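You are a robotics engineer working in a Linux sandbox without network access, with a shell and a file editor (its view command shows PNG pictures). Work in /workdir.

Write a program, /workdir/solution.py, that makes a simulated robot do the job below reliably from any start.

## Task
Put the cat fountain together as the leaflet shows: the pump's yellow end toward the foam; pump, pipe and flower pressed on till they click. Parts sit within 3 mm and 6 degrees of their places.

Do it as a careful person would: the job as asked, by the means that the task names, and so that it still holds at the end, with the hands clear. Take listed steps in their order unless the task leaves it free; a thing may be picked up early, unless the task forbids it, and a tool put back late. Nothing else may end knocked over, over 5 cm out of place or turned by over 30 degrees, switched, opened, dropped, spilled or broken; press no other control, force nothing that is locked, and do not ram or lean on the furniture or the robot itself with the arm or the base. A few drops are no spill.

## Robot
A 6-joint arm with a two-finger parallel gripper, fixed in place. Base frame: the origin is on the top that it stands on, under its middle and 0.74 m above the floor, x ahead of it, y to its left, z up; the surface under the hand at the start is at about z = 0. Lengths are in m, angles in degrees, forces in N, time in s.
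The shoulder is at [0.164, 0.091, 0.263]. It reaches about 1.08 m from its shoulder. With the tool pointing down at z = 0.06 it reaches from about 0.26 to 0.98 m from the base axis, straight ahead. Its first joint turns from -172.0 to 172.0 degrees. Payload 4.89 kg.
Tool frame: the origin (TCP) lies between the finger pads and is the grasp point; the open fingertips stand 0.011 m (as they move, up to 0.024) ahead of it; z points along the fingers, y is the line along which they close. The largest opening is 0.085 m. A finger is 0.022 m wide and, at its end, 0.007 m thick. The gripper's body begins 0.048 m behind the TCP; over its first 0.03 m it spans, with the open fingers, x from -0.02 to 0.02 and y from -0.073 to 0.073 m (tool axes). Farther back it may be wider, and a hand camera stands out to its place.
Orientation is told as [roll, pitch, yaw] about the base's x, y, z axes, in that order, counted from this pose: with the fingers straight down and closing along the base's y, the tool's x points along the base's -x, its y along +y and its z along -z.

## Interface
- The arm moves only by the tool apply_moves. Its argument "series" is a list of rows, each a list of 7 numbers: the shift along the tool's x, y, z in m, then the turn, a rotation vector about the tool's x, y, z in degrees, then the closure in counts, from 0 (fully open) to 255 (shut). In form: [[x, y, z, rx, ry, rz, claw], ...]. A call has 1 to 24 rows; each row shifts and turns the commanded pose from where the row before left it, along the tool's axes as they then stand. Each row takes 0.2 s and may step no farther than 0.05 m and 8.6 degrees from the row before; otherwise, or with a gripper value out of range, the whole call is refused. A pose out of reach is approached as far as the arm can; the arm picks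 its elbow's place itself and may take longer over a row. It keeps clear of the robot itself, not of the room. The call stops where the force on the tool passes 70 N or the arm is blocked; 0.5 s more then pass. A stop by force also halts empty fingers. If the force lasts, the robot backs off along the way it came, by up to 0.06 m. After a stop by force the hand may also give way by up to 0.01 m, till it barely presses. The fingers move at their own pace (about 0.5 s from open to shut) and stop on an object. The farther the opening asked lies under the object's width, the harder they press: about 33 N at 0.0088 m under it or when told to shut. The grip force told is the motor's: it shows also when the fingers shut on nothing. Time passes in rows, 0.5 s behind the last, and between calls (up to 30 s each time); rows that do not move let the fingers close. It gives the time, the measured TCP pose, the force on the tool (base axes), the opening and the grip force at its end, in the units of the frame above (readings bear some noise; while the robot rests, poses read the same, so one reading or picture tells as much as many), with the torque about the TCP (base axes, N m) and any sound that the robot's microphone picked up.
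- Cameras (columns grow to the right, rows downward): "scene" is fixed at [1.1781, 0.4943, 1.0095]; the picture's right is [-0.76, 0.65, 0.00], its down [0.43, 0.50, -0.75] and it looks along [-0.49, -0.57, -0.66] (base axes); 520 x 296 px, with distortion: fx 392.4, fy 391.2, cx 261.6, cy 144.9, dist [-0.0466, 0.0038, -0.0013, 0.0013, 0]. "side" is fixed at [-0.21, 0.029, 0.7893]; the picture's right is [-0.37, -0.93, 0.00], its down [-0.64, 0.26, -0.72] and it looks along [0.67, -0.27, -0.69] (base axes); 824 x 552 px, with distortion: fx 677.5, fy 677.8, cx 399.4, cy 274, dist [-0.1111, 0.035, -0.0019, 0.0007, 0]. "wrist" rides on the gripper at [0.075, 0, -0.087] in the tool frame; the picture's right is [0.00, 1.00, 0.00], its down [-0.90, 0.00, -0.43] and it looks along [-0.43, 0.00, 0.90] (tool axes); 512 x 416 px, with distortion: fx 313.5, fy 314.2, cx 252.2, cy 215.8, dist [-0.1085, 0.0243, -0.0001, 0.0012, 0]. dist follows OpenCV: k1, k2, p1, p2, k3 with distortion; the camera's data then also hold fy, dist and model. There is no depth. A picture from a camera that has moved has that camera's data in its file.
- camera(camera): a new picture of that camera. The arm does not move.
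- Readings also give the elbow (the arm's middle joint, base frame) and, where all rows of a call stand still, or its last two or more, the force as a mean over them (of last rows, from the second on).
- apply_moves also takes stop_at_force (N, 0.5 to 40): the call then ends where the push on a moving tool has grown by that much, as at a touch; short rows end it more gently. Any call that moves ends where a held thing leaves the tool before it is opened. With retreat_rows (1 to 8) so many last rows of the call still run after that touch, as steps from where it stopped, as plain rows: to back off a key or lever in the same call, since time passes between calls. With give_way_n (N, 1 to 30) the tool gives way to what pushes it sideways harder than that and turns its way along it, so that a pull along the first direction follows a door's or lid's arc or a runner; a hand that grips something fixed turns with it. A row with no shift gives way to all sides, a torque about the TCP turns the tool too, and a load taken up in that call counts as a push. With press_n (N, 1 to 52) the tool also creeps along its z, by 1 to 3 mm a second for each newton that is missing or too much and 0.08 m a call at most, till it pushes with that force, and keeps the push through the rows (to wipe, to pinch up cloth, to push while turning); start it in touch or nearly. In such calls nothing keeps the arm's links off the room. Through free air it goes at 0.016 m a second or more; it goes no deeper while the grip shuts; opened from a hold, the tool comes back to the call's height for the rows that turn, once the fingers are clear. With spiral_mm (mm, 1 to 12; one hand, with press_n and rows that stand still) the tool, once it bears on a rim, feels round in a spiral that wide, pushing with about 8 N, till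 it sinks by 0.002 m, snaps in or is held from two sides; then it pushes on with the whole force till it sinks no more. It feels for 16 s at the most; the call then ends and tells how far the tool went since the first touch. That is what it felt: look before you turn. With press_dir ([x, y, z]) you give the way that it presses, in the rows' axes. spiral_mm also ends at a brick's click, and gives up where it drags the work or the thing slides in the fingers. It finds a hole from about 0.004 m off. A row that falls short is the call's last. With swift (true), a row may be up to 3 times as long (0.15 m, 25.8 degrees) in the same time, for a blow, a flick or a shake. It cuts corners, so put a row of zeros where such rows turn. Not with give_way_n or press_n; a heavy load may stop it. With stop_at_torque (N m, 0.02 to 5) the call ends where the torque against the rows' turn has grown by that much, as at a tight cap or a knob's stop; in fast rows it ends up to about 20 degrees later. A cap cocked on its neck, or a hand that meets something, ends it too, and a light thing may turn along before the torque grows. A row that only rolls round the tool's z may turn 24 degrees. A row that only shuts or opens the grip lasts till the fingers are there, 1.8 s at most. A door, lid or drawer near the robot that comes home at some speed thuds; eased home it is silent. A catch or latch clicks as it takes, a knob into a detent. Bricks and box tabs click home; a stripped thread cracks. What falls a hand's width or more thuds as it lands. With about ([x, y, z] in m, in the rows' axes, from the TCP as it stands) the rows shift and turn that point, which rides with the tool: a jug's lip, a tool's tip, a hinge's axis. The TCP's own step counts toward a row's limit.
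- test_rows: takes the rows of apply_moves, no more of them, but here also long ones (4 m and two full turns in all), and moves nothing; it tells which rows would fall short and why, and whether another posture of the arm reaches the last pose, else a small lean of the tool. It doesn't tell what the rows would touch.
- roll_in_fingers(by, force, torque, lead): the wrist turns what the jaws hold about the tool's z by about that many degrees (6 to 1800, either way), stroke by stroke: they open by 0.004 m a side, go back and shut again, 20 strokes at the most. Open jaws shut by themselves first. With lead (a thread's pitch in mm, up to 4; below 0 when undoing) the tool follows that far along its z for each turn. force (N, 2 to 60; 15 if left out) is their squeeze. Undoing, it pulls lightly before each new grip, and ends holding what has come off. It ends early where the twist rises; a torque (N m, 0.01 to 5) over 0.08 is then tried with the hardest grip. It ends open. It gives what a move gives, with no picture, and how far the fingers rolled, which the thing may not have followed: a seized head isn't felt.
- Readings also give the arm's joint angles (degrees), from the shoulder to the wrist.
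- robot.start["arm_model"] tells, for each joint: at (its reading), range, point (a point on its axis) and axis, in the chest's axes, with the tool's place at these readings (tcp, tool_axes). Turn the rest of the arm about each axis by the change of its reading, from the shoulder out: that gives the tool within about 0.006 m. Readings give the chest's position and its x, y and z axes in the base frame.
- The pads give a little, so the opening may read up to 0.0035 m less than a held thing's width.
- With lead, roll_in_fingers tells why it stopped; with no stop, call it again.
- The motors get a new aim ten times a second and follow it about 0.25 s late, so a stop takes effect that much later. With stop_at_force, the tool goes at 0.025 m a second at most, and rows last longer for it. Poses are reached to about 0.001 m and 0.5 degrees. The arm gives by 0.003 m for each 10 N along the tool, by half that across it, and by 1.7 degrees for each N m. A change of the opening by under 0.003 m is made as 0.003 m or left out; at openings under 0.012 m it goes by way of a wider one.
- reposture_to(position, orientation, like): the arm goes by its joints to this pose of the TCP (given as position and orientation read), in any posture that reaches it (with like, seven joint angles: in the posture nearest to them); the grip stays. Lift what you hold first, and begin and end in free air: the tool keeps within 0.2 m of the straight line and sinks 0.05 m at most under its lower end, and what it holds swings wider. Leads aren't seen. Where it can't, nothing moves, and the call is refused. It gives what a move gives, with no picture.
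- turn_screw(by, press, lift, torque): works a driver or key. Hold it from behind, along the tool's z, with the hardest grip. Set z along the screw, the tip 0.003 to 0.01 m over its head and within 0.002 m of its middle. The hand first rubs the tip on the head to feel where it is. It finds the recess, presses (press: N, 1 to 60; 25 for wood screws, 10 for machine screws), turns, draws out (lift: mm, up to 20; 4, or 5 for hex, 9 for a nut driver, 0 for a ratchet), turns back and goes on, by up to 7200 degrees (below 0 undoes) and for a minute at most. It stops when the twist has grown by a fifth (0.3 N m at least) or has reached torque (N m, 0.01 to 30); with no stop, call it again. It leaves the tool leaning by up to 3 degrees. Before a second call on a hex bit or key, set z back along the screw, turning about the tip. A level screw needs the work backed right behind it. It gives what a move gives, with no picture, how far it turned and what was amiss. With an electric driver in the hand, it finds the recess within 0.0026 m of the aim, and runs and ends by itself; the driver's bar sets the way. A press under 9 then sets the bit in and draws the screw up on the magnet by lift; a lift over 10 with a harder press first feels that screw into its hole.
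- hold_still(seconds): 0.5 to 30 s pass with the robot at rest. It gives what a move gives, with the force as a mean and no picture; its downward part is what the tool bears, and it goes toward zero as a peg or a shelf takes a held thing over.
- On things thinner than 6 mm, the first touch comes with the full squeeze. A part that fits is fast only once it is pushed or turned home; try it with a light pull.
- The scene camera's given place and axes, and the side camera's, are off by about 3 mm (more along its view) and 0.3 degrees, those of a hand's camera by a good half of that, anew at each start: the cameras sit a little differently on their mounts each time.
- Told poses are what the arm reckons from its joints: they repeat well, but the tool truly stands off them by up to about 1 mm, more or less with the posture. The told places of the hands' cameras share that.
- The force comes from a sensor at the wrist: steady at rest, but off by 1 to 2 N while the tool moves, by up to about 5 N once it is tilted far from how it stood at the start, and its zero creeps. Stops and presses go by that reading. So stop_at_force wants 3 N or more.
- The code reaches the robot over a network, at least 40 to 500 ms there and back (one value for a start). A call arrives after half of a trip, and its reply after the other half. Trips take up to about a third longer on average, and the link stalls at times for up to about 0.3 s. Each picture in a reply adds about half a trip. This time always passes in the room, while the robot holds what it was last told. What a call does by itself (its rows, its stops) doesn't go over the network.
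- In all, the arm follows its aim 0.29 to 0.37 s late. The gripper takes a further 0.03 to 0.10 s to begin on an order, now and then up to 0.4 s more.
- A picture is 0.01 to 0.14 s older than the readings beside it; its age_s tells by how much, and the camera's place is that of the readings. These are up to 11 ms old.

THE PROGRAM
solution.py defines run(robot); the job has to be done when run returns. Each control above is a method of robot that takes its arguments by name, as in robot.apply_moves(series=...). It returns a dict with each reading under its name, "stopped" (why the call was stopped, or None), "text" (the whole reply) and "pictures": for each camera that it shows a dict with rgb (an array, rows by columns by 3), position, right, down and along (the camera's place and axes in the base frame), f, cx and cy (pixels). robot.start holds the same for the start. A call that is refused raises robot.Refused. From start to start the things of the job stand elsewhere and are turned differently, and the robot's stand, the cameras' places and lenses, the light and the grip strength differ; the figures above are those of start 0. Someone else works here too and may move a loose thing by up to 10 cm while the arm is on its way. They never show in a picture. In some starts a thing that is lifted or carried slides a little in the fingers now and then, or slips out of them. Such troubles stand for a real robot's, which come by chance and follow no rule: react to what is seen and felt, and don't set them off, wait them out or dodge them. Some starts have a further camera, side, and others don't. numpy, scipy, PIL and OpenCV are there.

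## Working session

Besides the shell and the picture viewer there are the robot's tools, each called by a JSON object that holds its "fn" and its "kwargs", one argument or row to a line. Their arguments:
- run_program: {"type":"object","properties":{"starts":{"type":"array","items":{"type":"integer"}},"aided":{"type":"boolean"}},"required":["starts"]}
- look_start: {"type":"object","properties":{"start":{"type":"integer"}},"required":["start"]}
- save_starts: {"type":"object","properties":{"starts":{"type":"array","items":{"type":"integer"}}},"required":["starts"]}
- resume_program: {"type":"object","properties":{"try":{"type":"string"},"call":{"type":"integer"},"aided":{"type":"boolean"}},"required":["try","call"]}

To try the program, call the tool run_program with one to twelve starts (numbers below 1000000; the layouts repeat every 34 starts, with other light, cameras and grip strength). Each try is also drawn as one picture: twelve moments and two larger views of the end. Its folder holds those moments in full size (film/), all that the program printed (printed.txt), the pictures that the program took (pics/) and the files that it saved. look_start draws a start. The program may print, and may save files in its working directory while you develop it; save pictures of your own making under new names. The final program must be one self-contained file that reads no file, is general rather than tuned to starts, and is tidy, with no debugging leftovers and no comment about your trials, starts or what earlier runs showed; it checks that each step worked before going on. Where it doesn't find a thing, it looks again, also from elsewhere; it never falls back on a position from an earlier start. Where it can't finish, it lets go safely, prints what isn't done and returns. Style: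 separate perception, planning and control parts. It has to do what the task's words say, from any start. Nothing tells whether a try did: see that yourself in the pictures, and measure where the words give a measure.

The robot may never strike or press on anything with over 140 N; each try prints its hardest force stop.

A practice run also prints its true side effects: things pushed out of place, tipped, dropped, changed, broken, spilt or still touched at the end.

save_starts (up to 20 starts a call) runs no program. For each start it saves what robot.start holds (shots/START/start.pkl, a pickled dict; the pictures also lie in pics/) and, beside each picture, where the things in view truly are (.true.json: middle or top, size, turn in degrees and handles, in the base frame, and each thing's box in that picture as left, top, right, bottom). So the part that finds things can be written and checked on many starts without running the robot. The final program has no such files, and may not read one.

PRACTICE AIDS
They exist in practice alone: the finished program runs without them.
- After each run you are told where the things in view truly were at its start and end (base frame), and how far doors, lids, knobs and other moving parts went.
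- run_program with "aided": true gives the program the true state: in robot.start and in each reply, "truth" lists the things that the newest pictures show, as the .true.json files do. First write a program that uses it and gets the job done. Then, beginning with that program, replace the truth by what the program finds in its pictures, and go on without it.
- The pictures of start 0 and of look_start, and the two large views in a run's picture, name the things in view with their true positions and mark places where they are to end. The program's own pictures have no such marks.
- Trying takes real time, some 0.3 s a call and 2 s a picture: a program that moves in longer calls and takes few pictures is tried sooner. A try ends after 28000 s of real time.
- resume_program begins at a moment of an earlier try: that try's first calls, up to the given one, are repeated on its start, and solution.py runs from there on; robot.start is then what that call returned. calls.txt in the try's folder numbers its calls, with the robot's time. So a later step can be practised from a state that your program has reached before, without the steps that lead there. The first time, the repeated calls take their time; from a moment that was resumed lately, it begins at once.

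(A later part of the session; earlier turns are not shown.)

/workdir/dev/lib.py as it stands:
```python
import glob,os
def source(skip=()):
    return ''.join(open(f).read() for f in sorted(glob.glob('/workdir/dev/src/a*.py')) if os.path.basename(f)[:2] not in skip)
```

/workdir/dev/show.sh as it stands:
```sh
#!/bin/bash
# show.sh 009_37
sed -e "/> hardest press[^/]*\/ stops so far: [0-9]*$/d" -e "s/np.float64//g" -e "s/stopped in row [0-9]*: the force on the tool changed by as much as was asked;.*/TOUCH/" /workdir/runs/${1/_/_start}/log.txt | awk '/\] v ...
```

```bash
cd /workdir/dev; cat src/a8_scout.py src/a9_job.py
```

```text
# ======================================================================================
# Control: looking
# ======================================================================================

class Scout:
    """Carries the hand camera about, and keeps the record of the room up to date."""

    def __init__(self, robot, arm):
        self.robot, self.arm = robot, arm
        self.mount_error = np.eye(4)
        self.room = None
        self.phantoms = []
        self.leaflet_views = []

    def shoot(self):
        picture = self.robot.camera(camera="wrist")["pictures"]["wrist"]
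        view = View(picture, self.arm.tool, self.arm.opening)
        view.camera = view.told @ self.mount_error
        if self.room and self.room.held:
            self.room.held.pose = self.arm.tool @ inverse(self.room.hold.tool)
        log_view(self, picture, view)  #dev
        return view

    def space(self):
        return free_space(self.room, self.arm.asked_opening())

    def travel(self, goal):
        route = self.space().route(self.arm.aim, goal)
        if route is None:
            raise Setback("there is no clear way")
        self.arm.follow(route)

    def look_at(self, point, span, subject=None, unlike=()):
        """A picture of a point from about this far, or None if the camera cannot get there."""
        space = self.space()
        for scale in (1.0, 0.8, 1.25):
            for tool in viewpoints(self.room, space, self.arm.aim, point, scale * span, subject, unlike)[:3]:
                route = space.route(self.arm.aim, tool)
                if route:
                    self.arm.follow(route)
                    return self.shoot()
        return None

    def find_room(self):
        """Finds the bowl and the leaflet by the fixed cameras, else by turning the hand where it is."""
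        views = [View(picture) for name, picture in self.robot.start["pictures"].items() if name != "wrist"]
        home = self.arm.aim
        for yaw in (0, 70, 140, -70, -140, None):
            landmarks = find_landmarks(views)
            if landmarks:
                self.room = Room(*landmarks)
                return
            if yaw is not None and Space([], WIDEST).least_clearance(home, home @ turn(Z, yaw)) > 0:
                self.arm.move(home @ turn(Z, yaw))
                views.append(self.shoot())
                self.arm.move(home)
        raise Setback("the bowl and the leaflet were not found")

    def measure_bowl(self):
        """Looks at the empty bowl from three sides, which also tells how the camera sits on the hand."""
        room, views = self.room, []
        for span in (0.27, 0.22, 0.3):
            centre = moved(room.bowl.pose, (0, 0, 0.04))
            view = self.look_at(centre, span, room.bowl, [view.tool for view in views])
            if view is None:
                raise Setback("the bowl cannot be looked at")
            found = Overhead(view, centre, 0.25, 0.002, room.screens(room.bowl)).find(BOWL)
            log("bowl", [round(float(f.score), 2) for f in found], found and off_truth(BOWL, found[0].pose))  #dev
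            if found and found[0].score > 0.3:
                views = [other for other in views if distance(found[0].pose, room.bowl.pose) < 0.012] + [view]
                room.bowl.pose = levelled(found[0].pose)
        if len(views) < 2:
            raise Setback("the bowl is not where it seemed to be")
        fits = [calibrate(views, Thing(BOWL, room.bowl.pose @ turn(Z, yaw)), room.screens(room.bowl)) for yaw in (0, 180)]
        self.mount_error, found = max(fits, key=lambda fit: fit[1].score)
        log("mount", self.mount_error[:3, 3] * 1e3, rotation_vector(self.mount_error), [f[1].score for f in fits], off_truth(BOWL, found.pose))  #dev
        room.bowl.pose = found.pose

    def search(self, near, spread, lost=None):
        """Looks over the table, from a point outward, until a lost kind, or else all that is missing, is found."""
        room, known, sightings = self.room, list(self.room.loose), []
        for span in (0.28, 0.36) if lost else (0.42, 0.28):
            coverage = Coverage(room, near, spread)
            while (point := coverage.next_point(span)) is not None:
                view = self.look_at(point, span)
                if view is None:
                    continue
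                self.track_leaflet(view)
                coverage.cover(view, span)
                room.loose = list(known)
                for score, thing in spot_parts(view, room, point):
                    doubts = sum(other.kind is thing.kind and distance(other.pose, thing.pose) < 0.02
                                 for other in self.phantoms)
                    sightings.append((score * 0.7 ** doubts, thing))
                room.admit(sightings)
                log("missing", [k.name for k in room.missing()])  #dev
                if not room.missing() or (lost and lost not in room.missing()):
                    return

    def confirm(self, thing):
        """Measures a loose part from where the hand is, and tells whether it lies just as it did before."""
        before, found = thing.pose, measure_lying(self.shoot(), self.room, thing)
        if found.score < 0.85 * thing.kind.plain:
            self.room.loose.remove(thing)
            self.phantoms.append(thing)
            raise Setback("the part is not where it was seen")
        thing.pose = found.pose
        if distance(before, thing.pose) > 0.012 or turn_between(before, thing.pose) > 12:
            raise Setback("the part has been moved")
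        return distance(before, thing.pose) < 0.0025 and turn_between(before, thing.pose) < 3

    def track_leaflet(self, view):
        """Makes the leaflet's pose more exact with the first few pictures that show it."""
        if len(self.leaflet_views) < 5 and share_seen(view, LEAFLET.shape, self.room.leaflet.pose) > 0.1:
            self.leaflet_views.append(view)
            self.room.leaflet.pose = measure_leaflet(self.leaflet_views, self.room)

    def track_fountain(self, view):
        """Follows the bowl in a picture, if it shows there; tells whether it stands where it stood."""
        before, found = self.room.bowl.pose, measure_fountain(view, self.room, self.room.bowl.pose)
        if found and found.score < 0.3:
            found = max(found, find_fountain(view, self.room) or found, key=lambda sighting: sighting.score)
            if found.score < 0.3:
                return False
        if found:
            self.room.move_fountain(found.pose)
        return distance(before, self.room.bowl.pose) < 0.008

    def review_fountain(self):
        """Looks at the bowl from farther off, and from other sides if need be."""
        room, tools = self.room, []
        for span in (0.26, 0.34, 0.42):
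            view = self.look_at(moved(room.bowl.pose, (0, 0, 0.07)), span, room.bowl, tools)
            if view and (self.track_fountain(view) or self.track_fountain(view)):
                return view
            tools.append(self.arm.aim)
        raise Setback("the bowl was not found again")


# ======================================================================================
# Control: the job
# ======================================================================================

class Job:
    """Fetches and fits the parts one after the other, and mends what goes wrong."""

    ATTEMPTS = 10
    # Where a part is tried over its seat, one after the other: x, y and yaw.
    TRIALS = [(0.0, 0.0, 0.0)] + [(size * x, size * y, yaw) for size, yaw in ((0.0007, 0.0), (0.0008, 0.3), (0.0016, -0.3))
                                  for x, y in ((0, 1), (0, -1), (1, 0), (-1, 0))]

    def __init__(self, robot):
        self.arm = Arm(robot)
        self.scout = Scout(robot, self.arm)
        self.room = None
        self.done = []
        self.grasp = None      # the tool in the held part's frame, as last known for sure
        self.origin = None     # where the part in work was last on the table
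        self.banned = []       # tool poses from which a pick has failed

    def assemble(self):
        self.arm.set_opening(WIDEST, wait=False)
        self.scout.find_room()
        self.room = self.scout.room
        self.persist("bowl", self.scout.measure_bowl)
        self.persist("parts", lambda: self.scout.search(self.room.bowl.pose[:3, 3], 0.5))
        for step in STEPS:
            self.origin, self.banned = self.room.bowl.pose, []
            self.persist(step.name, lambda: self.fit(step))
            if step.kind.knob:
                self.persist(step.name, lambda: self.press_home(step))
            if step.kind is FLOWER:
                self.persist(step.name, lambda: self.turn_square(step))
            self.done.append(step.name)

    def persist(self, name, action):
        for _ in range(self.ATTEMPTS):
            try:
                return action()
            except Setback as setback:
                print(f"{name}: {setback}")
                self.recover()
        raise Setback(f"gave up on the {name}")

    def fit(self, step):
        """Brings a step's part to its seat, by way of stopovers where that is needed."""
        for _ in range(4):
            if step.name in self.room.seated:
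                return
            thing = self.locate(step.kind)
            transfer, direct = plan_transfer(self.room, thing, step, self.banned)
            if transfer is None:
                self.banned = []
                self.room.loose.remove(thing)
                raise Setback("there is no way to take the part there")
            log("PLAN", step.name, direct, transfer.cost, tilt(thing.pose @ transfer.hold.tool), tilt(transfer.target @ transfer.hold.tool))  #dev
            self.take(thing, transfer)
            if direct:
                return self.insert(step, transfer.target)
            self.put_down(transfer.target)
        raise Setback("the part does not come to lie as it should")

    def locate(self, kind):
        """The nearest part of a kind. If none is found, the whole table is looked over afresh."""
        room = self.room
        if kind in room.missing():
            self.scout.search(self.origin[:3, 3], 0.15, kind)
        if not any(thing.kind is kind for thing in room.loose):
            room.loose = []
            room.fallen.add(kind)
            self.scout.search(self.origin[:3, 3], 0.5)
        things = [thing for thing in room.loose if thing.kind is kind]
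        if not things:
            raise Setback("the part was not found")
        return min(things, key=lambda thing: distance(thing.pose, self.origin))

    # Taking a part

    def take(self, thing, transfer):
        arm, scout, room, hold = self.arm, self.scout, self.room, transfer.hold
        self.origin, rise = thing.pose, rise_from(room, thing)
        arm.set_opening(transfer.opening, wait=False)
        space, pick = scout.space(), thing.pose @ hold.tool
        back = next((back for back in (0.11, 0.08, 0.06) if space.least_clearance(
            pick @ shift(z=-back), pick @ shift(z=-BACK_OFF)) > 0.002), BACK_OFF)
        self.banned.append(pick)
        scout.travel(pick @ shift(z=-back))
        scout.confirm(thing)
        for _ in range(3):
            arm.move(thing.pose @ hold.tool @ shift(z=-BACK_OFF))
            if scout.confirm(thing):
                break
        self.origin, pick = thing.pose, thing.pose @ hold.tool
        arm.move(pick @ shift(z=0.005 - BACK_OFF))
        if arm.feel(pick, 6.0, 0.005):
            arm.move(pick @ shift(z=-BACK_OFF))
            raise Setback("the fingers met something")
        arm.set_opening(0.62 * hold.width if thing.kind.soft else 0.0)
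        log("gripped", arm.opening, hold.width, arm.grip_force)  #dev
        if not self.grips(thing.kind, hold):
            arm.set_opening(transfer.opening)
            arm.move(pick @ shift(z=-BACK_OFF))
            raise Setback("the fingers did not close on the part")
        self.banned.pop()
        room.loose.remove(thing)
        miss = inverse(pick) @ arm.tool
        self.grasp = hold.tool @ shift(miss[0, 3], 0.0, miss[2, 3]) @ turn(Y, rotation_vector(miss)[1])
        room.held, room.hold = thing, hold._replace(tool=self.grasp)
        arm.follow(plan_lift(scout.space(), arm.aim, rise))
        self.check_hold()

    def grips(self, kind, hold):
        if kind.soft:
            return self.arm.opening > self.arm.asked_opening() + 0.0008
        return abs(self.arm.opening - hold.width + 0.001) < 0.004

    def check_hold(self):
        """Measures the part in the fingers and gives the picture; it is a setback if the part is gone."""
        room, view = self.room, self.scout.shoot()
        found, slid = measure_held(view, room, view.tool @ inverse(self.grasp))
        if slid or found.score < 0.25:
            self.arm.wait()
        if not self.grips(room.held.kind, room.hold):
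            self.origin = room.held.pose
            self.abandon()
            raise Setback("the part has left the fingers")
        if found.score >= 0.25:
            room.held.pose = found.pose
            room.hold = room.hold._replace(tool=inverse(found.pose) @ view.tool)
            self.grasp = room.hold.tool if slid else self.grasp
        return view

    def abandon(self):
        """Gives up the held part. What is still between the fingers is first lowered on to what is beneath it."""
        arm, room = self.arm, self.room
        room.fallen.add(room.held.kind)
        room.held = None
        if arm.opening > arm.asked_opening() + 0.002:
            for _ in range(8):
                if arm.feel(raised(arm.aim, -0.04)):
                    break
            arm.set_opening(arm.opening + 0.012)
        arm.move(plan_retreat(self.scout.space(), arm.aim))

    # Putting it down

    def let_go(self, opening):
        arm, room, thing = self.arm, self.room, self.room.held
        thing.pose = arm.tool @ inverse(room.hold.tool)
        arm.set_opening(opening)
        room.held = None
        return thing

    def put_down(self, place):
        """Leaves the held part on the table, at this place if it can be, else at a free one nearby."""
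        arm, room, kind = self.arm, self.room, self.room.held.kind
        sites = stopovers(kind, kind.rest_like(place), place, room.obstacles(), room.spots())
        if room.has_space_for(Thing(kind, place)):
            sites.insert(0, Site(kind, place, room.obstacles(), spares=(0.012, 0.007)))
        place, opening = plan_release(room.hold, sites)
        if place is None:
            raise Setback("there is no place to put the part down")
        self.scout.travel(lifted(place @ room.hold.tool))
        self.check_hold()
        arm.move(raised(place, 0.008) @ room.hold.tool)
        arm.feel(raised(place, -0.004) @ room.hold.tool, 4.0, 0.002)
        thing = self.let_go(opening)
        thing.pose = self.origin = place
        room.loose.append(thing)
        arm.move(arm.aim @ shift(z=-BACK_OFF), 0.015)

    def insert(self, step, planned):
        """Carries the held part over its seat, feeds it in, lets go and looks at the result."""
        arm, room, kind = self.arm, self.room, step.kind
        variant = inverse(room.seat(step)) @ planned
        hover = hover_height(kind, planned)
        self.scout.travel(plan_peek(self.scout.space(), kind, raised(planned, hover), room.hold))
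        self.check_both()
        arm.move(raised(room.seat(step) @ variant, hover) @ room.hold.tool)
        level = kind.entry
        for trial in self.TRIALS:
            arm.move(raised(room.seat(step) @ variant, level + 0.008) @ room.hold.tool)
            self.check_both()
            seat = room.seat(step) @ variant
            _, opening = plan_release(room.hold, [seat_site(room, step, seat, room.obstacles())])
            if opening is None:
                raise Setback("the part cannot go in as it is held")
            clicks = arm.clicks
            level = self.feed(kind, seat @ flat_pose(*trial), level + 0.003)
            if level is None:
                break
        else:
            raise Setback("the part does not go in")
        if kind.knob and arm.clicks == clicks and tilt(arm.aim) < 15:
            arm.press_till_click(38.0, 0.004)
        thing = self.let_go(opening)
        thing.clicked = arm.clicks > clicks
        room.loose.append(thing)
        arm.move(arm.aim @ shift(z=-BACK_OFF), 0.015)
        self.inspect(step, thing)

    def check_both(self):
        """Measures the held part and the bowl in one picture."""
        if not self.scout.track_fountain(self.check_hold()):
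            raise Setback("the bowl has been moved")

    def feed(self, kind, seat, height):
        """Lowers the held part from this height. Gives None if it goes in, else the height at which it catches."""
        arm, hold = self.arm, self.room.hold
        arm.move(raised(seat, height) @ hold.tool)
        for force in kind.pushes:
            touched = arm.feel(raised(seat, -0.006) @ hold.tool, force, 0.001 if kind.soft else 0.002)
            error = inverse(seat) @ arm.tool @ inverse(hold.tool)
            log("touch", kind.name, error[:3, 3] * 1e3, rotation_vector(error), arm.force, touched)  #dev
            if touched and error[2, 3] < (0.0035 if kind.knob else 0.0024):
                return None
        if not kind.large:
            return kind.entry
        self.check_hold()  # a large part swings in the fingers where its edge catches
        return float(np.clip(error[2, 3], 0.003, kind.entry))

    def inspect(self, step, thing):
        """Looks at a part that was left in the bowl, and records it as seated if it is."""
        arm, room = self.arm, self.room
        if self.scout.space().least_clearance(arm.aim, raised(arm.aim, 0.04)) > 0.002:
            arm.move(raised(arm.aim, 0.04))
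        view = self.scout.shoot()
        flat = measure_flat(view, room, thing, nearest_variant(step.kind, room.seat(step), thing.pose))
        askew = measure_askew(view, room, thing)
        room.loose.remove(thing)
        room.seated[step.name], thing.pose = thing, flat.pose
        self.scout.track_fountain(view)
        thing.pose = nearest_variant(step.kind, flat.pose, room.bowl.pose)
        log("CHECK", step.name, *[x for f in (flat, askew) for e in [inverse(nearest_variant(step.kind, room.bowl.pose @ step.seat, f.pose)) @ f.pose] for x in (e[:3, 3] * 1e3, rotation_vector(e), f.score)], thing.clicked)  #dev
        needed = max(0.25, (0.95 if step.kind.large else 0.7) * askew.score)
        sits = any(found.score > needed and room.is_seat(step, found.pose) for found in (flat, askew))
        if not sits and not thing.clicked:
            del room.seated[step.name]
            thing.pose = askew.pose
            room.loose.append(thing)
            raise Setback("the part does not sit right")

    def press_home(self, step):
        """Presses on a part that has not clicked yet with the shut fingertips."""
        arm, thing = self.arm, self.room.seated[step.name]
        if thing.clicked:
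            return
        tool = plan_press(self.room, thing)
        if tool is None:
            raise Setback("the fingertips cannot get at the part")
        self.scout.travel(raised(tool, 0.03))
        arm.set_opening(0.0)
        clicks = arm.clicks
        arm.move(raised(tool, 0.008))
        if arm.feel(raised(tool, -0.006)) and arm.clicks == clicks:
            log("top", (arm.tool[2, 3] - tool[2, 3]) * 1e3)  #dev
            arm.press_till_click(45.0, 0.005)
        thing.clicked = arm.clicks > clicks
        if thing.clicked and step.base:
            thing.pose = nearest_variant(step.kind, self.room.seat(step), thing.pose)
        arm.move(raised(tool, 0.03), 0.01)
        arm.set_opening(0.05, wait=False)
        self.scout.review_fountain()
        if not thing.clicked:
            raise Setback("the part has not clicked")

    def turn_square(self, step):
        """A round joint clicks at any angle, so the part is turned afterwards if it is not square with the bowl."""
        arm, room, thing = self.arm, self.room, self.room.seated[step.name]
        view = self.scout.review_fountain()
        seat = nearest_variant(step.kind, room.seat(step), thing.pose)
        thing.pose = max((measure_flat(view, room, thing, seat @ turn(Z, yaw)) for yaw in (0, -20, 20)),
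                         key=lambda found: found.score).pose
        seat = pose(nearest_variant(step.kind, seat, thing.pose)[:3, :3], thing.pose[:3, 3])
        log("SQUARE", rotation_vector(inverse(seat) @ thing.pose)[2], off_truth(FLOWER, thing.pose))  #dev
        if turn_between(seat, thing.pose) < 3:
            return
        source, target = (Site(step.kind, where, room.obstacles(thing), 0.001) for where in (thing.pose, seat))
        transfer = best_transfer(step.kind.holds, source, [target])
        if transfer is None:
            raise Setback("the fingers cannot get at the part")
        arm.set_opening(transfer.opening, wait=False)
        self.scout.travel(thing.pose @ transfer.hold.tool @ shift(z=-BACK_OFF))
        if not arm.feel(thing.pose @ transfer.hold.tool, 6.0, 0.005):
            arm.set_opening(0.0)
            arm.move(seat @ transfer.hold.tool)
            arm.set_opening(transfer.opening)
        arm.move(arm.aim @ shift(z=-BACK_OFF), 0.015)
        raise Setback("the part sat crooked")

    # After a setback

    def recover(self):
        """Gets the hand empty and clear again."""
        for _ in range(4):
            try:
                if self.room.held:
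                    self.check_hold()
                    rise = rise_from(self.room, self.room.held)
                    if rise:
                        self.arm.move(raised(self.arm.aim, rise), 0.01)
                    self.put_down(self.origin)
                    self.scout.review_fountain()
                if self.scout.space().clearance(self.arm.aim) < 0.01:
                    self.arm.move(plan_retreat(self.scout.space(), self.arm.aim))
                return
            except Setback as setback:
                print(f"then: {setback}")
        raise Setback("the hand could not be freed")

    def finish(self):
        """Lets go of what is still held, low over whatever is beneath it, and draws the hand back."""
        arm = self.arm
        try:
            if self.room and self.room.held:
                self.abandon()
            if self.room and self.scout.space().least_clearance(arm.aim, raised(arm.aim, 0.08)) > 0:
                arm.move(raised(arm.aim, 0.08))
        except Setback as setback:
            print(f"drawing back: {setback}")


def run(robot):
    job = Job(robot)
    try:
        job.assemble()
    except (Setback, robot.Refused) as reason:
        print(f"Stopped: {reason}")
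    job.finish()
    undone = [step.name for step in STEPS if step.name not in job.done]
    print("Not done: " + ", ".join(undone) if undone else "The fountain is put together.")
```

```bash
cd /workdir/dev; ./show.sh 020_58 | grep -n -E "pipe|touch|then|slid" | head -120 | cut -c1-220
```

```text
7:[22] spot [('pump', 0.31, '-391.6,-76.1,30'), ('pump', 0.25, '-384.9,-33.3,29'), ('pipe', 0.36, '-1.7,0.7,3'), ('pipe', 0.29, '-3.3,2.7,-174'), ('pipe', 0.21, '-18.4,151.2,-89'), ('pipe', 0.18, '-4.2,184.8,175'), ('foa
10:[30] spot [('dish', 0.3, '-423.7,236.9,27'), ('flower', 0.59, '-0.2,-0.3,-2'), ('pipe', 0.34, '0.1,1.1,2'), ('pipe', 0.23, '-0.9,1.8,176'), ('pipe', 0.22, '-133.5,112.6,89'), ('holder', 0.62, '-0.7,0.4,-0'), ('filter'
12:v6 [41] spot [('pump', 0.58, '-0.0,-0.6,-1'), ('pipe', 0.17, '1003.4,550.5,-77')]
15:[50] spot [('dish', 0.71, '-1.4,0.2,1'), ('pump', 0.6, '-0.9,-0.0,1'), ('pipe', 0.23, '413.8,-42.4,-24'), ('pipe', 0.18, '413.6,-42.8,150'), ('foam', 0.71, '-0.8,-1.1,2')]
24:v11 [70] held pump slid-twist [-0.26 -0.93 -0.01] [  0.02  -0.01 -12.1 ] [0.03 0.03 0.18 0.09 0.24]
25:then: the part has left the fingers
37:v18 [105] held pump slid-swung [ 0.12  0.04 -0.04] [-0.02  2.14 -0.01] [0.61 0.71 0.61 0.68 0.7 ]
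40:[110] touch pump [ 0.2  -0.17  1.42] [-0.02 -0.11 -0.17] [-0.9 -0.3  1. ] True
59:[148] touch foam [-0.05 -0.05 -0.05] [-0.   -0.06  0.09] [ 0.3 -0.8  0.6] True
62:[152] PLAN pipe True 2.7 45.0 47.6
63:v26 [156] lying pipe 0.55 -1.0,0.5,0 2.53
64:v27 [159] lying pipe 0.55 -0.8,0.6,0 0.29
66:v28 [166] held pipe fast [-0.09  0.04  0.01] [-0.   -0.01 -0.04] [0.06 0.06 0.06 0.06 0.1 ]
67:v29 [173] held pipe fast [0.   0.15 0.09] [-0.02  0.01 -0.02] [0.07 0.07 0.11 0.11 0.15]
69:v30 [177] held pipe fast [-0.29  0.5   0.  ] [-0.02 -0.07 -0.05] [0.16 0.16 0.16 0.15 0.17]
71:[182] touch pipe [ 0.72 -0.16 -6.2 ] [-0.13 -0.19  0.12] [1.  0.8 0.6] False
72:[183] touch pipe [ 0.72 -0.16 -6.1 ] [-0.13 -0.19  0.12] [1.3 1.  0.6] False
73:v31 [184] held pipe fast [-0.35  0.46 -0.02] [-0.02 -0.08 -0.05] [0.15 0.14 0.17 0.15 0.19]
75:[189] touch pipe [-0.08 -0.14 -5.9 ] [-0.13 -0.19  0.04] [0.9 0.9 0.4] False
76:[190] touch pipe [-0.08 -0.14 -5.9 ] [-0.13 -0.19  0.04] [1.1 1.  0.4] False
77:v32 [192] held pipe fast [-0.31  0.62 -0.02] [-0.02 -0.08 -0.07] [0.16 0.16 0.17 0.17 0.17]
79:[197] touch pipe [ 0.36 -0.57 -6.1 ] [-0.13 -0.19  0.11] [1.3 1.3 0.4] False
80:[198] touch pipe [ 0.36 -0.57 -6.  ] [-0.13 -0.19  0.11] [1.6 1.6 0.5] False
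81:v33 [199] held pipe fast [-0.21  0.66  0.03] [-0.03 -0.04 -0.07] [0.16 0.17 0.18 0.17 0.18]
83:[204] touch pipe [ 0.47 -0.3  -6.02] [0.13 0.21 0.02] [0.6 1.4 0.2] False
84:[205] touch pipe [ 0.56 -0.27 -5.92] [0.13 0.21 0.02] [1.1 1.4 0.3] False
85:v34 [206] held pipe fast [-0.33  0.55 -0.01] [-0.03 -0.07 -0.06] [0.15 0.15 0.18 0.16 0.19]
87:[212] touch pipe [ 1.4  -0.44 -5.8 ] [-0.13 -0.19  0.04] [1.1 0.9 0.6] False
88:[213] touch pipe [ 1.4  -0.44 -5.7 ] [-0.13 -0.19  0.04] [1.4 1.  0.6] False
89:v35 [214] held pipe fast [-0.03  0.66  0.09] [-0.02 -0.   -0.07] [0.15 0.15 0.18 0.16 0.18]
91:[219] touch pipe [ 0.61  0.   -6.72] [ 0.14  0.21 -0.24] [1.  1.3 0.6] False
92:[220] touch pipe [ 0.61  0.   -6.52] [ 0.14  0.21 -0.24] [1.2 1.3 0.8] False
93:v36 [221] held pipe fast [-0.29  0.58 -0.  ] [-0.03 -0.07 -0.06] [0.16 0.15 0.18 0.18 0.17]
95:[226] touch pipe [ 0.88 -0.31 -6.43] [-0.13 -0.09  0.21] [1.1 1.2 0.4] False
96:[227] touch pipe [ 0.98 -0.31 -6.3 ] [-0.13 -0.19  0.21] [0.7 1.6 0.3] False
97:v37 [229] held pipe fast [-0.37  0.49 -0.01] [-0.03 -0.09 -0.05] [0.16 0.15 0.16 0.16 0.18]
99:[234] touch pipe [ 0.64 -0.82 -5.83] [-0.13 -0.09 -0.21] [0.6 0.9 0.4] False
100:[235] touch pipe [ 0.74 -0.79 -5.73] [-0.13 -0.09 -0.21] [0.6 1.  0.2] False
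101:v38 [236] held pipe fast [-0.24  0.6   0.02] [-0.03 -0.06 -0.06] [0.16 0.16 0.18 0.18 0.19]
103:[241] touch pipe [ 0.47 -0.62 -6.52] [0.07 0.21 0.19] [1.5 0.9 0.1] False
104:[242] touch pipe [ 0.6  -0.72 -6.39] [0.07 0.11 0.19] [1.3 1.1 0.3] False
105:v39 [243] held pipe fast [-0.22  0.51  0.03] [-0.02 -0.05 -0.05] [0.15 0.15 0.17 0.16 0.17]
107:[248] touch pipe [ 0.7  -0.07 -6.19] [ 0.07  0.11 -0.07] [0.9 0.8 0.1] False
108:[249] touch pipe [ 0.8  -0.07 -6.06] [ 0.07  0.01 -0.07] [ 0.8  0.9 -0.1] False
109:v40 [251] held pipe fast [-0.15  0.5   0.05] [-0.03 -0.04 -0.05] [0.14 0.15 0.18 0.16 0.19]
111:[256] touch pipe [ 0.4   0.15 -5.96] [ 0.07  0.01 -0.14] [0.9 1.4 0.4] False
112:[257] touch pipe [ 0.5   0.18 -5.86] [ 0.07  0.01 -0.14] [1.3 0.8 0.3] False
113:v41 [258] held pipe fast [-0.25  0.54  0.02] [-0.02 -0.06 -0.06] [0.15 0.15 0.17 0.15 0.18]
115:[263] touch pipe [-0.27  0.51 -6.19] [ 0.07  0.11 -0.13] [1.1 1.2 0.6] False
116:[264] touch pipe [-0.14  0.42 -6.06] [ 0.07  0.01 -0.13] [1.1 1.  0.7] False
117:v42 [266] held pipe fast [-0.25  0.52  0.02] [-0.03 -0.06 -0.06] [0.15 0.15 0.17 0.16 0.18]
119:[271] touch pipe [ 0.43 -0.35 -6.39] [ 0.07  0.11 -0.12] [1.6 1.3 0.2] False
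120:[272] touch pipe [ 0.43 -0.35 -6.39] [ 0.07  0.11 -0.12] [1.1 1.  0.2] False
121:pipe: the part does not go in
122:v43 [272] held pipe slid-sag [-0.03  0.4   9.38] [-0.05 -0.   -1.95] [0.12 0.12 0.19 0.25 0.27]
123:then: the arm stopped on its way (None)
124:v44 [281] held pipe fast [ 0.02 -0.3  -0.02] [ 0.01  0.01 -0.07] [0.07 0.07 0.06 0.07 0.15]
125:then: the arm stopped on its way (None)
126:v45 [284] held pipe fast [ 0.14  0.45 -0.  ] [-0.01  0.    0.19] [0.16 0.16 0.16 0.16 0.22]
127:v46 [287] held pipe fast [-0.11  0.21 -0.  ] [-0.   -0.    0.14] [0.15 0.15 0.14 0.14 0.23]
130:[297] PLAN pipe True 2.7 45.01 47.6
131:v48 [300] lying pipe 0.48 -0.3,0.1,-85 12.99
132:pipe: the part has been moved
133:[302] PLAN pipe True 2.7 44.99 47.6
134:v49 [304] lying pipe 0.53 -0.3,0.4,-85 0.3
135:v50 [306] lying pipe 0.52 -0.1,0.1,-85 0.41
137:v51 [314] held pipe fast [ 0.    0.18 -0.01] [-0.   -0.05  0.21] [0.6  0.6  0.61 0.61 0.61]
138:v52 [320] held pipe fast [-1.32  0.26 -0.59] [-0.02 -0.44 -0.03] [0.51 0.52 0.49 0.51 0.55]
140:v53 [323] held pipe slid-swung [-0.15  0.6  -0.2 ] [-0.04 -4.91 -0.07] [0.41 0.49 0.41 0.48 0.52]
143:[328] touch pipe [-0.46  0.76  2.25] [0.19 0.08 0.17] [1.  0.6 1.2] True
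145:[332] CHECK pipe [1.34 0.31 0.  ] [ 0.    0.   -0.22] 0.58 [-0.53  0.05  1.68] [-0.39 -0.73 -0.06] 0.6 False
164:[376] touch holder [ 0.29 -0.3   0.73] [0.06 0.03 0.1 ] [ 0.9 -0.6  0.8] True
174:then: the part has left the fingers
265:[611] touch filter [-0.57  0.14  0.05] [ 0.06  0.   -0.02] [ 0.  -0.7  0.9] True
```

```bash
cd /workdir/dev; ./show.sh 020_58 | awk '/^v?[0-9]*.*\[39[0-9]\]/{f=1} f' | head -150 | cut -c1-260
```

```text
[393] gripped 0.04 0.04 24.7
[395]    > stopped in row 6: the held thing left the tool; the commanded pose is now the measured one
first filter: the arm stopped on its way (stopped in row 6: the held thing left the tool; the commanded pose is now the measured one)
v64 [395] held filter fast [-0.   0.1  0. ] [-0.   -0.01  0.05] [0.   0.   0.01 0.01 0.01]
then: the part has left the fingers
v65 [400] spot []
[400] missing ['filter']
v66 [402] leaflet [ 0.61 -1.66  0.14] 0.63 201
[402] spot []
[402] missing ['filter']
v67 [406] spot []
[406] missing ['filter']
v68 [410] leaflet [-0.19  0.12  0.01] 0.64 222
[410] spot []
[410] missing ['filter']
v69 [416] spot []
[416] missing ['filter']
v70 [420] spot []
[420] missing ['filter']
v71 [424] spot []
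[424] missing ['filter']
v72 [428] spot []
[428] missing ['filter']
v73 [431] spot []
[431] missing ['filter']
v74 [436] spot []
[436] missing ['filter']
v75 [440] spot []
[440] missing ['filter']
v76 [444] spot []
[444] missing ['filter']
v77 [452] spot []
[452] missing ['filter']
v78 [456] spot []
[456] missing ['filter']
v79 [460] spot []
[460] missing ['filter']
v80 [465] spot []
[465] missing ['filter']
v81 [468] spot []
[468] missing ['filter']
v82 [472] spot []
[472] missing ['filter']
v83 [480] spot []
[480] missing ['filter']
v84 [486] spot []
[486] missing ['filter']
v85 [490] spot []
[490] missing ['filter']
v86 [496] spot []
[496] missing ['filter']
v87 [502] spot []
[502] missing ['filter']
v88 [510] spot []
[510] missing ['filter']
v89 [515] spot []
[515] missing ['filter']
v90 [520] spot []
[520] missing ['filter']
v91 [524] spot []
[524] missing ['filter']
v92 [527] spot []
[527] missing ['filter']
v93 [532] spot []
[532] missing ['filter']
v94 [535] spot []
[535] missing ['filter']
v95 [539] spot []
[539] missing ['filter']
v96 [543] spot []
[543] missing ['filter']
v97 [551] spot []
[551] missing ['filter']
v98 [556] spot []
[556] missing ['filter']
v99 [561] spot []
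[561] missing ['filter']
v100 [567] spot []
[567] missing ['filter']
v101 [572] spot []
[572] missing ['filter']
v102 [576] spot []
[576] missing ['filter']
v103 [583] spot []
[583] missing ['filter']
[583] PLAN first filter True 0.28 0.0 0.0
v104 [590] lying filter 0.84 -0.3,-0.5,1 0.16
v105 [592] lying filter 0.82 -0.3,-0.2,1 0.31
[598] gripped 0.04 0.04 24.7
v106 [600] held filter fast [-0.05  0.14 -0.23] [-0.   -0.14  0.08] [0.75 0.75 0.75 0.75 0.75]
v107 [604] held filter fast [ 0.03 -0.08 -0.32] [-0.   -0.08  0.13] [0.73 0.73 0.73 0.74 0.74]
[604] fountain [-0.27 -0.02 -0.    0.2 ] 0.66 665 -0.4,-0.1,-0
v108 [606] held filter fast [ 0.14 -0.16 -0.09] [-0.   -0.13  0.1 ] [0.74 0.74 0.74 0.74 0.74]
[606] fountain [-0.04 -0.03  0.01  0.11] 0.62 585 -0.4,-0.1,-0
[611]    > TOUCH
[611] touch filter [-0.57  0.14  0.05] [ 0.06  0.   -0.02] [ 0.  -0.7  0.9] True
v109 [616] fountain [ 0.16 -0.    0.07 -0.09] 0.67 1207 -0.5,-0.0,-0
[616] CHECK first filter [-0.84  0.71  0.  ] [ 0.    0.   -0.16] 0.79 [-0.86  0.9  -1.07] [ 0.53  0.07 -0.17] 0.81 False
v110 [618] spot []
[618] missing ['filter']
v111 [621] spot []
[621] missing ['filter']
v112 [624] spot []
[624] missing ['filter']
v113 [630] spot []
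[630] missing ['filter']
v114 [633] spot []
[633] missing ['filter']
v115 [637] spot []
[637] missing ['filter']
v116 [640] spot []
[640] missing ['filter']
v117 [645] spot []
[645] missing ['filter']
v118 [650] spot []
[650] missing ['filter']
v119 [653] spot []
[653] missing ['filter']
v120 [660] spot []
[660] missing ['filter']
v121 [668] spot []
[668] missing ['filter']
v122 [672] spot []
[672] missing ['filter']
v123 [678] spot []
[678] missing ['filter']
v124 [687] spot []
[687] missing ['filter']
v125 [690] spot []
[690] missing ['filter']
v126 [696] spot []
[696] missing ['filter']
v127 [702] spot []
[702] missing ['filter']
v128 [706] spot []
[706] missing ['filter']
v129 [709] spot []
[709] missing ['filter']
v130 [715] spot []
[715] missing ['filter']
v131 [719] spot []
[719] missing ['filter']
v132 [724] spot []
[724] missing ['filter']
v133 [728] spot []
[728] missing ['filter']
v134 [734] spot []
[734] missing ['filter']
v135 [742] spot []
[742] missing ['filter']
```

```bash
cd /workdir/dev; cat vw.py crop.py; ./show.sh 020_58 | sed -n 62,72p | cut -c1-200; python3 vw.py 020_58 1.5 27 28 29 30 43 44
```

```text
import lib,sys,glob,pickle; exec(lib.source()); exec(open('/workdir/dev/devhooks.py').read())
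from vis import gam,grid,save
K={k.name:k for k in (BOWL,PUMP,FOAM,PIPE,HOLDER,FILTER,DISH,FLOWER,LEAFLET)}
def loadv(run,n):
    d=pickle.load(open(glob.glob(f'/workdir/runs/{run.replace("_","_start")}{"" if "_" in run else "*"}/v{n:03d}.pkl')[0],'rb'))
    v=View(dict(d['picture'],rgb=cv2.imdecode(d['png'],1)),d['tool'],d['opening']); v.camera=v.told@d['mount']
    r=Room(Thing(BOWL,d['bowl']),Thing(LEAFLET,d['leaflet'])); r.loose=[Thing(K[k],p) for k,p in d['loose']]; r.seated={n:Thing(K[k],p) for n,k,p in d['seated']}
    r.held=d['held'] and Thing(K[d['held'][0]],d['held'][1]); DEV['truth']=d['truth']; r.hold=d['hold'] and Hold(*d['hold'])
    return v,r,d
def overlay(v,r,things,f=1.5,box=None,g=0.7):
    im=cv2.resize(gam(v.rgb,g),None,fx=f,fy=f,interpolation=cv2.INTER_CUBIC)
    for t in things:
        place=inverse(v.camera)@t.pose; i,p=t.kind.shape.visible(place,v.blockers(r.screens(t)))
        for u in v.pixels(moved(place,p)):
            if np.abs(u).max()<2000: cv2.circle(im,tuple(np.rint(((u+0.5)*f-0.5)*8).astype(int)),7,(255,0,0) if t is not r.held else (255,0,255),-1,cv2.LINE_AA,3)
    if box: im=im[int(box[1]*f):int(box[3]*f),int(box[0]*f):int(box[2]*f)]
    return np.ascontiguousarray(im)
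if __name__=='__main__':
    ims=[]; f=float(sys.argv[2])
    for n in map(int,sys.argv[3:]):
        v,r,d=loadv(sys.argv[1],n); im=overlay(v,r,r.fountain()+r.loose+([r.held] if r.held else []),f)
        cv2.putText(im,f"{n} {d['label']}",(5,18),0,.6,(255,255,0),2); ims.append(im)
    save('a',grid(ims,max(1,int(1600/(512*f)))))
import sys; A=sys.argv; sys.argv=['x']
exec(open('/workdir/dev/vw.py').read().split("if __name__")[0])
f=float(A[1]); box=tuple(map(int,A[2].split(','))); ims=[]
for a in A[3:]:
    run,n=a.split(':'); bare=n.endswith('b'); n=int(n.rstrip('b'))
    v,r,d=loadv(run,n); im=overlay(v,r,[] if bare else r.fountain()+r.loose+([r.held] if r.held else []),f,box)
    cv2.putText(im,f"{run} {n} {d['label']}"[:34],(5,18),0,.55,(255,255,0),2); ims.append(im)
save('a',grid(ims,max(1,int(1600/ims[0].shape[1]))))
[152] PLAN pipe True 2.7 45.0 47.6
v26 [156] lying pipe 0.55 -1.0,0.5,0 2.53
v27 [159] lying pipe 0.55 -0.8,0.6,0 0.29
[164] gripped 0.02 0.02 25.0
v28 [166] held pipe fast [-0.09  0.04  0.01] [-0.   -0.01 -0.04] [0.06 0.06 0.06 0.06 0.1 ]
v29 [173] held pipe fast [0.   0.15 0.09] [-0.02  0.01 -0.02] [0.07 0.07 0.11 0.11 0.15]
[174] fountain [-0.45  0.29 -0.02 -0.48] 0.58 352 0.1,-0.5,-0
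v30 [177] held pipe fast [-0.29  0.5   0.  ] [-0.02 -0.07 -0.05] [0.16 0.16 0.16 0.15 0.17]
[178] fountain [ 0.26 -0.26 -0.31 -0.23] 0.53 379 -0.1,-0.2,-1
[182] touch pipe [ 0.72 -0.16 -6.2 ] [-0.13 -0.19  0.12] [1.  0.8 0.6] False
[183] touch pipe [ 0.72 -0.16 -6.1 ] [-0.13 -0.19  0.12] [1.3 1.  0.6] False
```

View /workdir/dev/a.png

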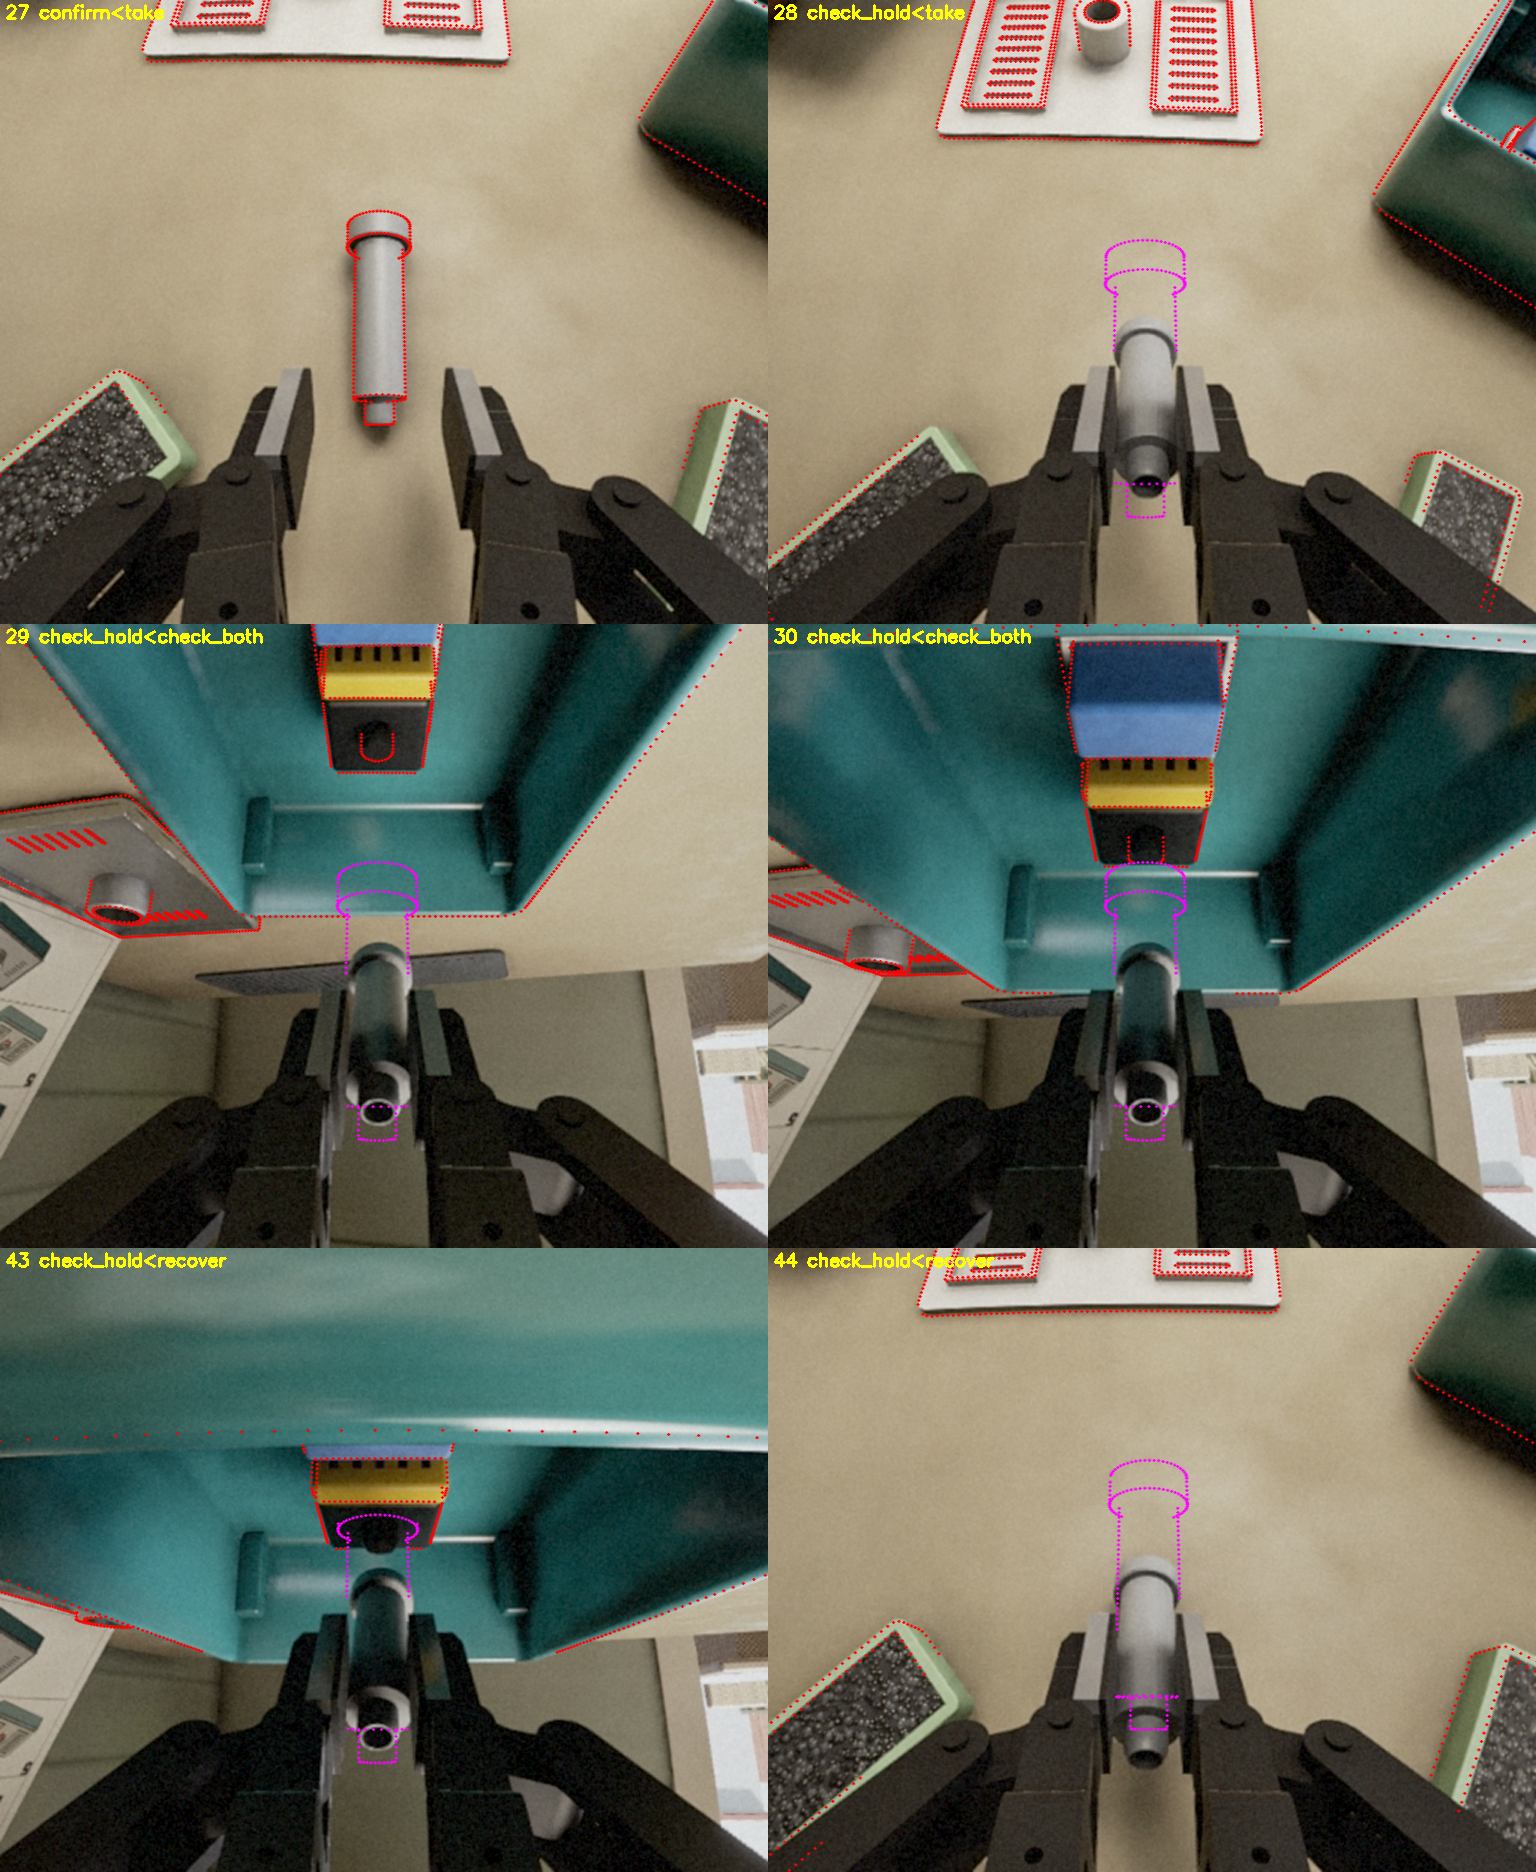

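```bash
cd /workdir/dev; python3 vw.py 020_58 1.0 63 64 65 66 110 111; tail -30 /workdir/runs/020_start58/printed.txt | cut -c1-200; ls /workdir/runs/020_start58 | grep -v pkl
```

```text
pump: the arm stopped on its way (stopped in row 7: the held thing left the tool; the commanded pose is now the measured one)
then: the part has left the fingers
pipe: the part does not go in
then: the arm stopped on its way (None)
then: the arm stopped on its way (None)
pipe: the part has been moved
first filter: the arm stopped on its way (stopped in row 6: the held thing left the tool; the commanded pose is now the measured one)
then: the part has left the fingers
second filter: the part was not found
second filter: the part was not found
second filter: the part was not found
second filter: the part was not found
second filter: the part was not found
second filter: the part was not found
second filter: the part was not found
second filter: the part was not found
second filter: the part was not found
second filter: the part was not found
Stopped: gave up on the second filter
Not done: second filter, dish, flower
calls.txt
film
film.png
log.txt
pics
printed.txt
solution.py
```

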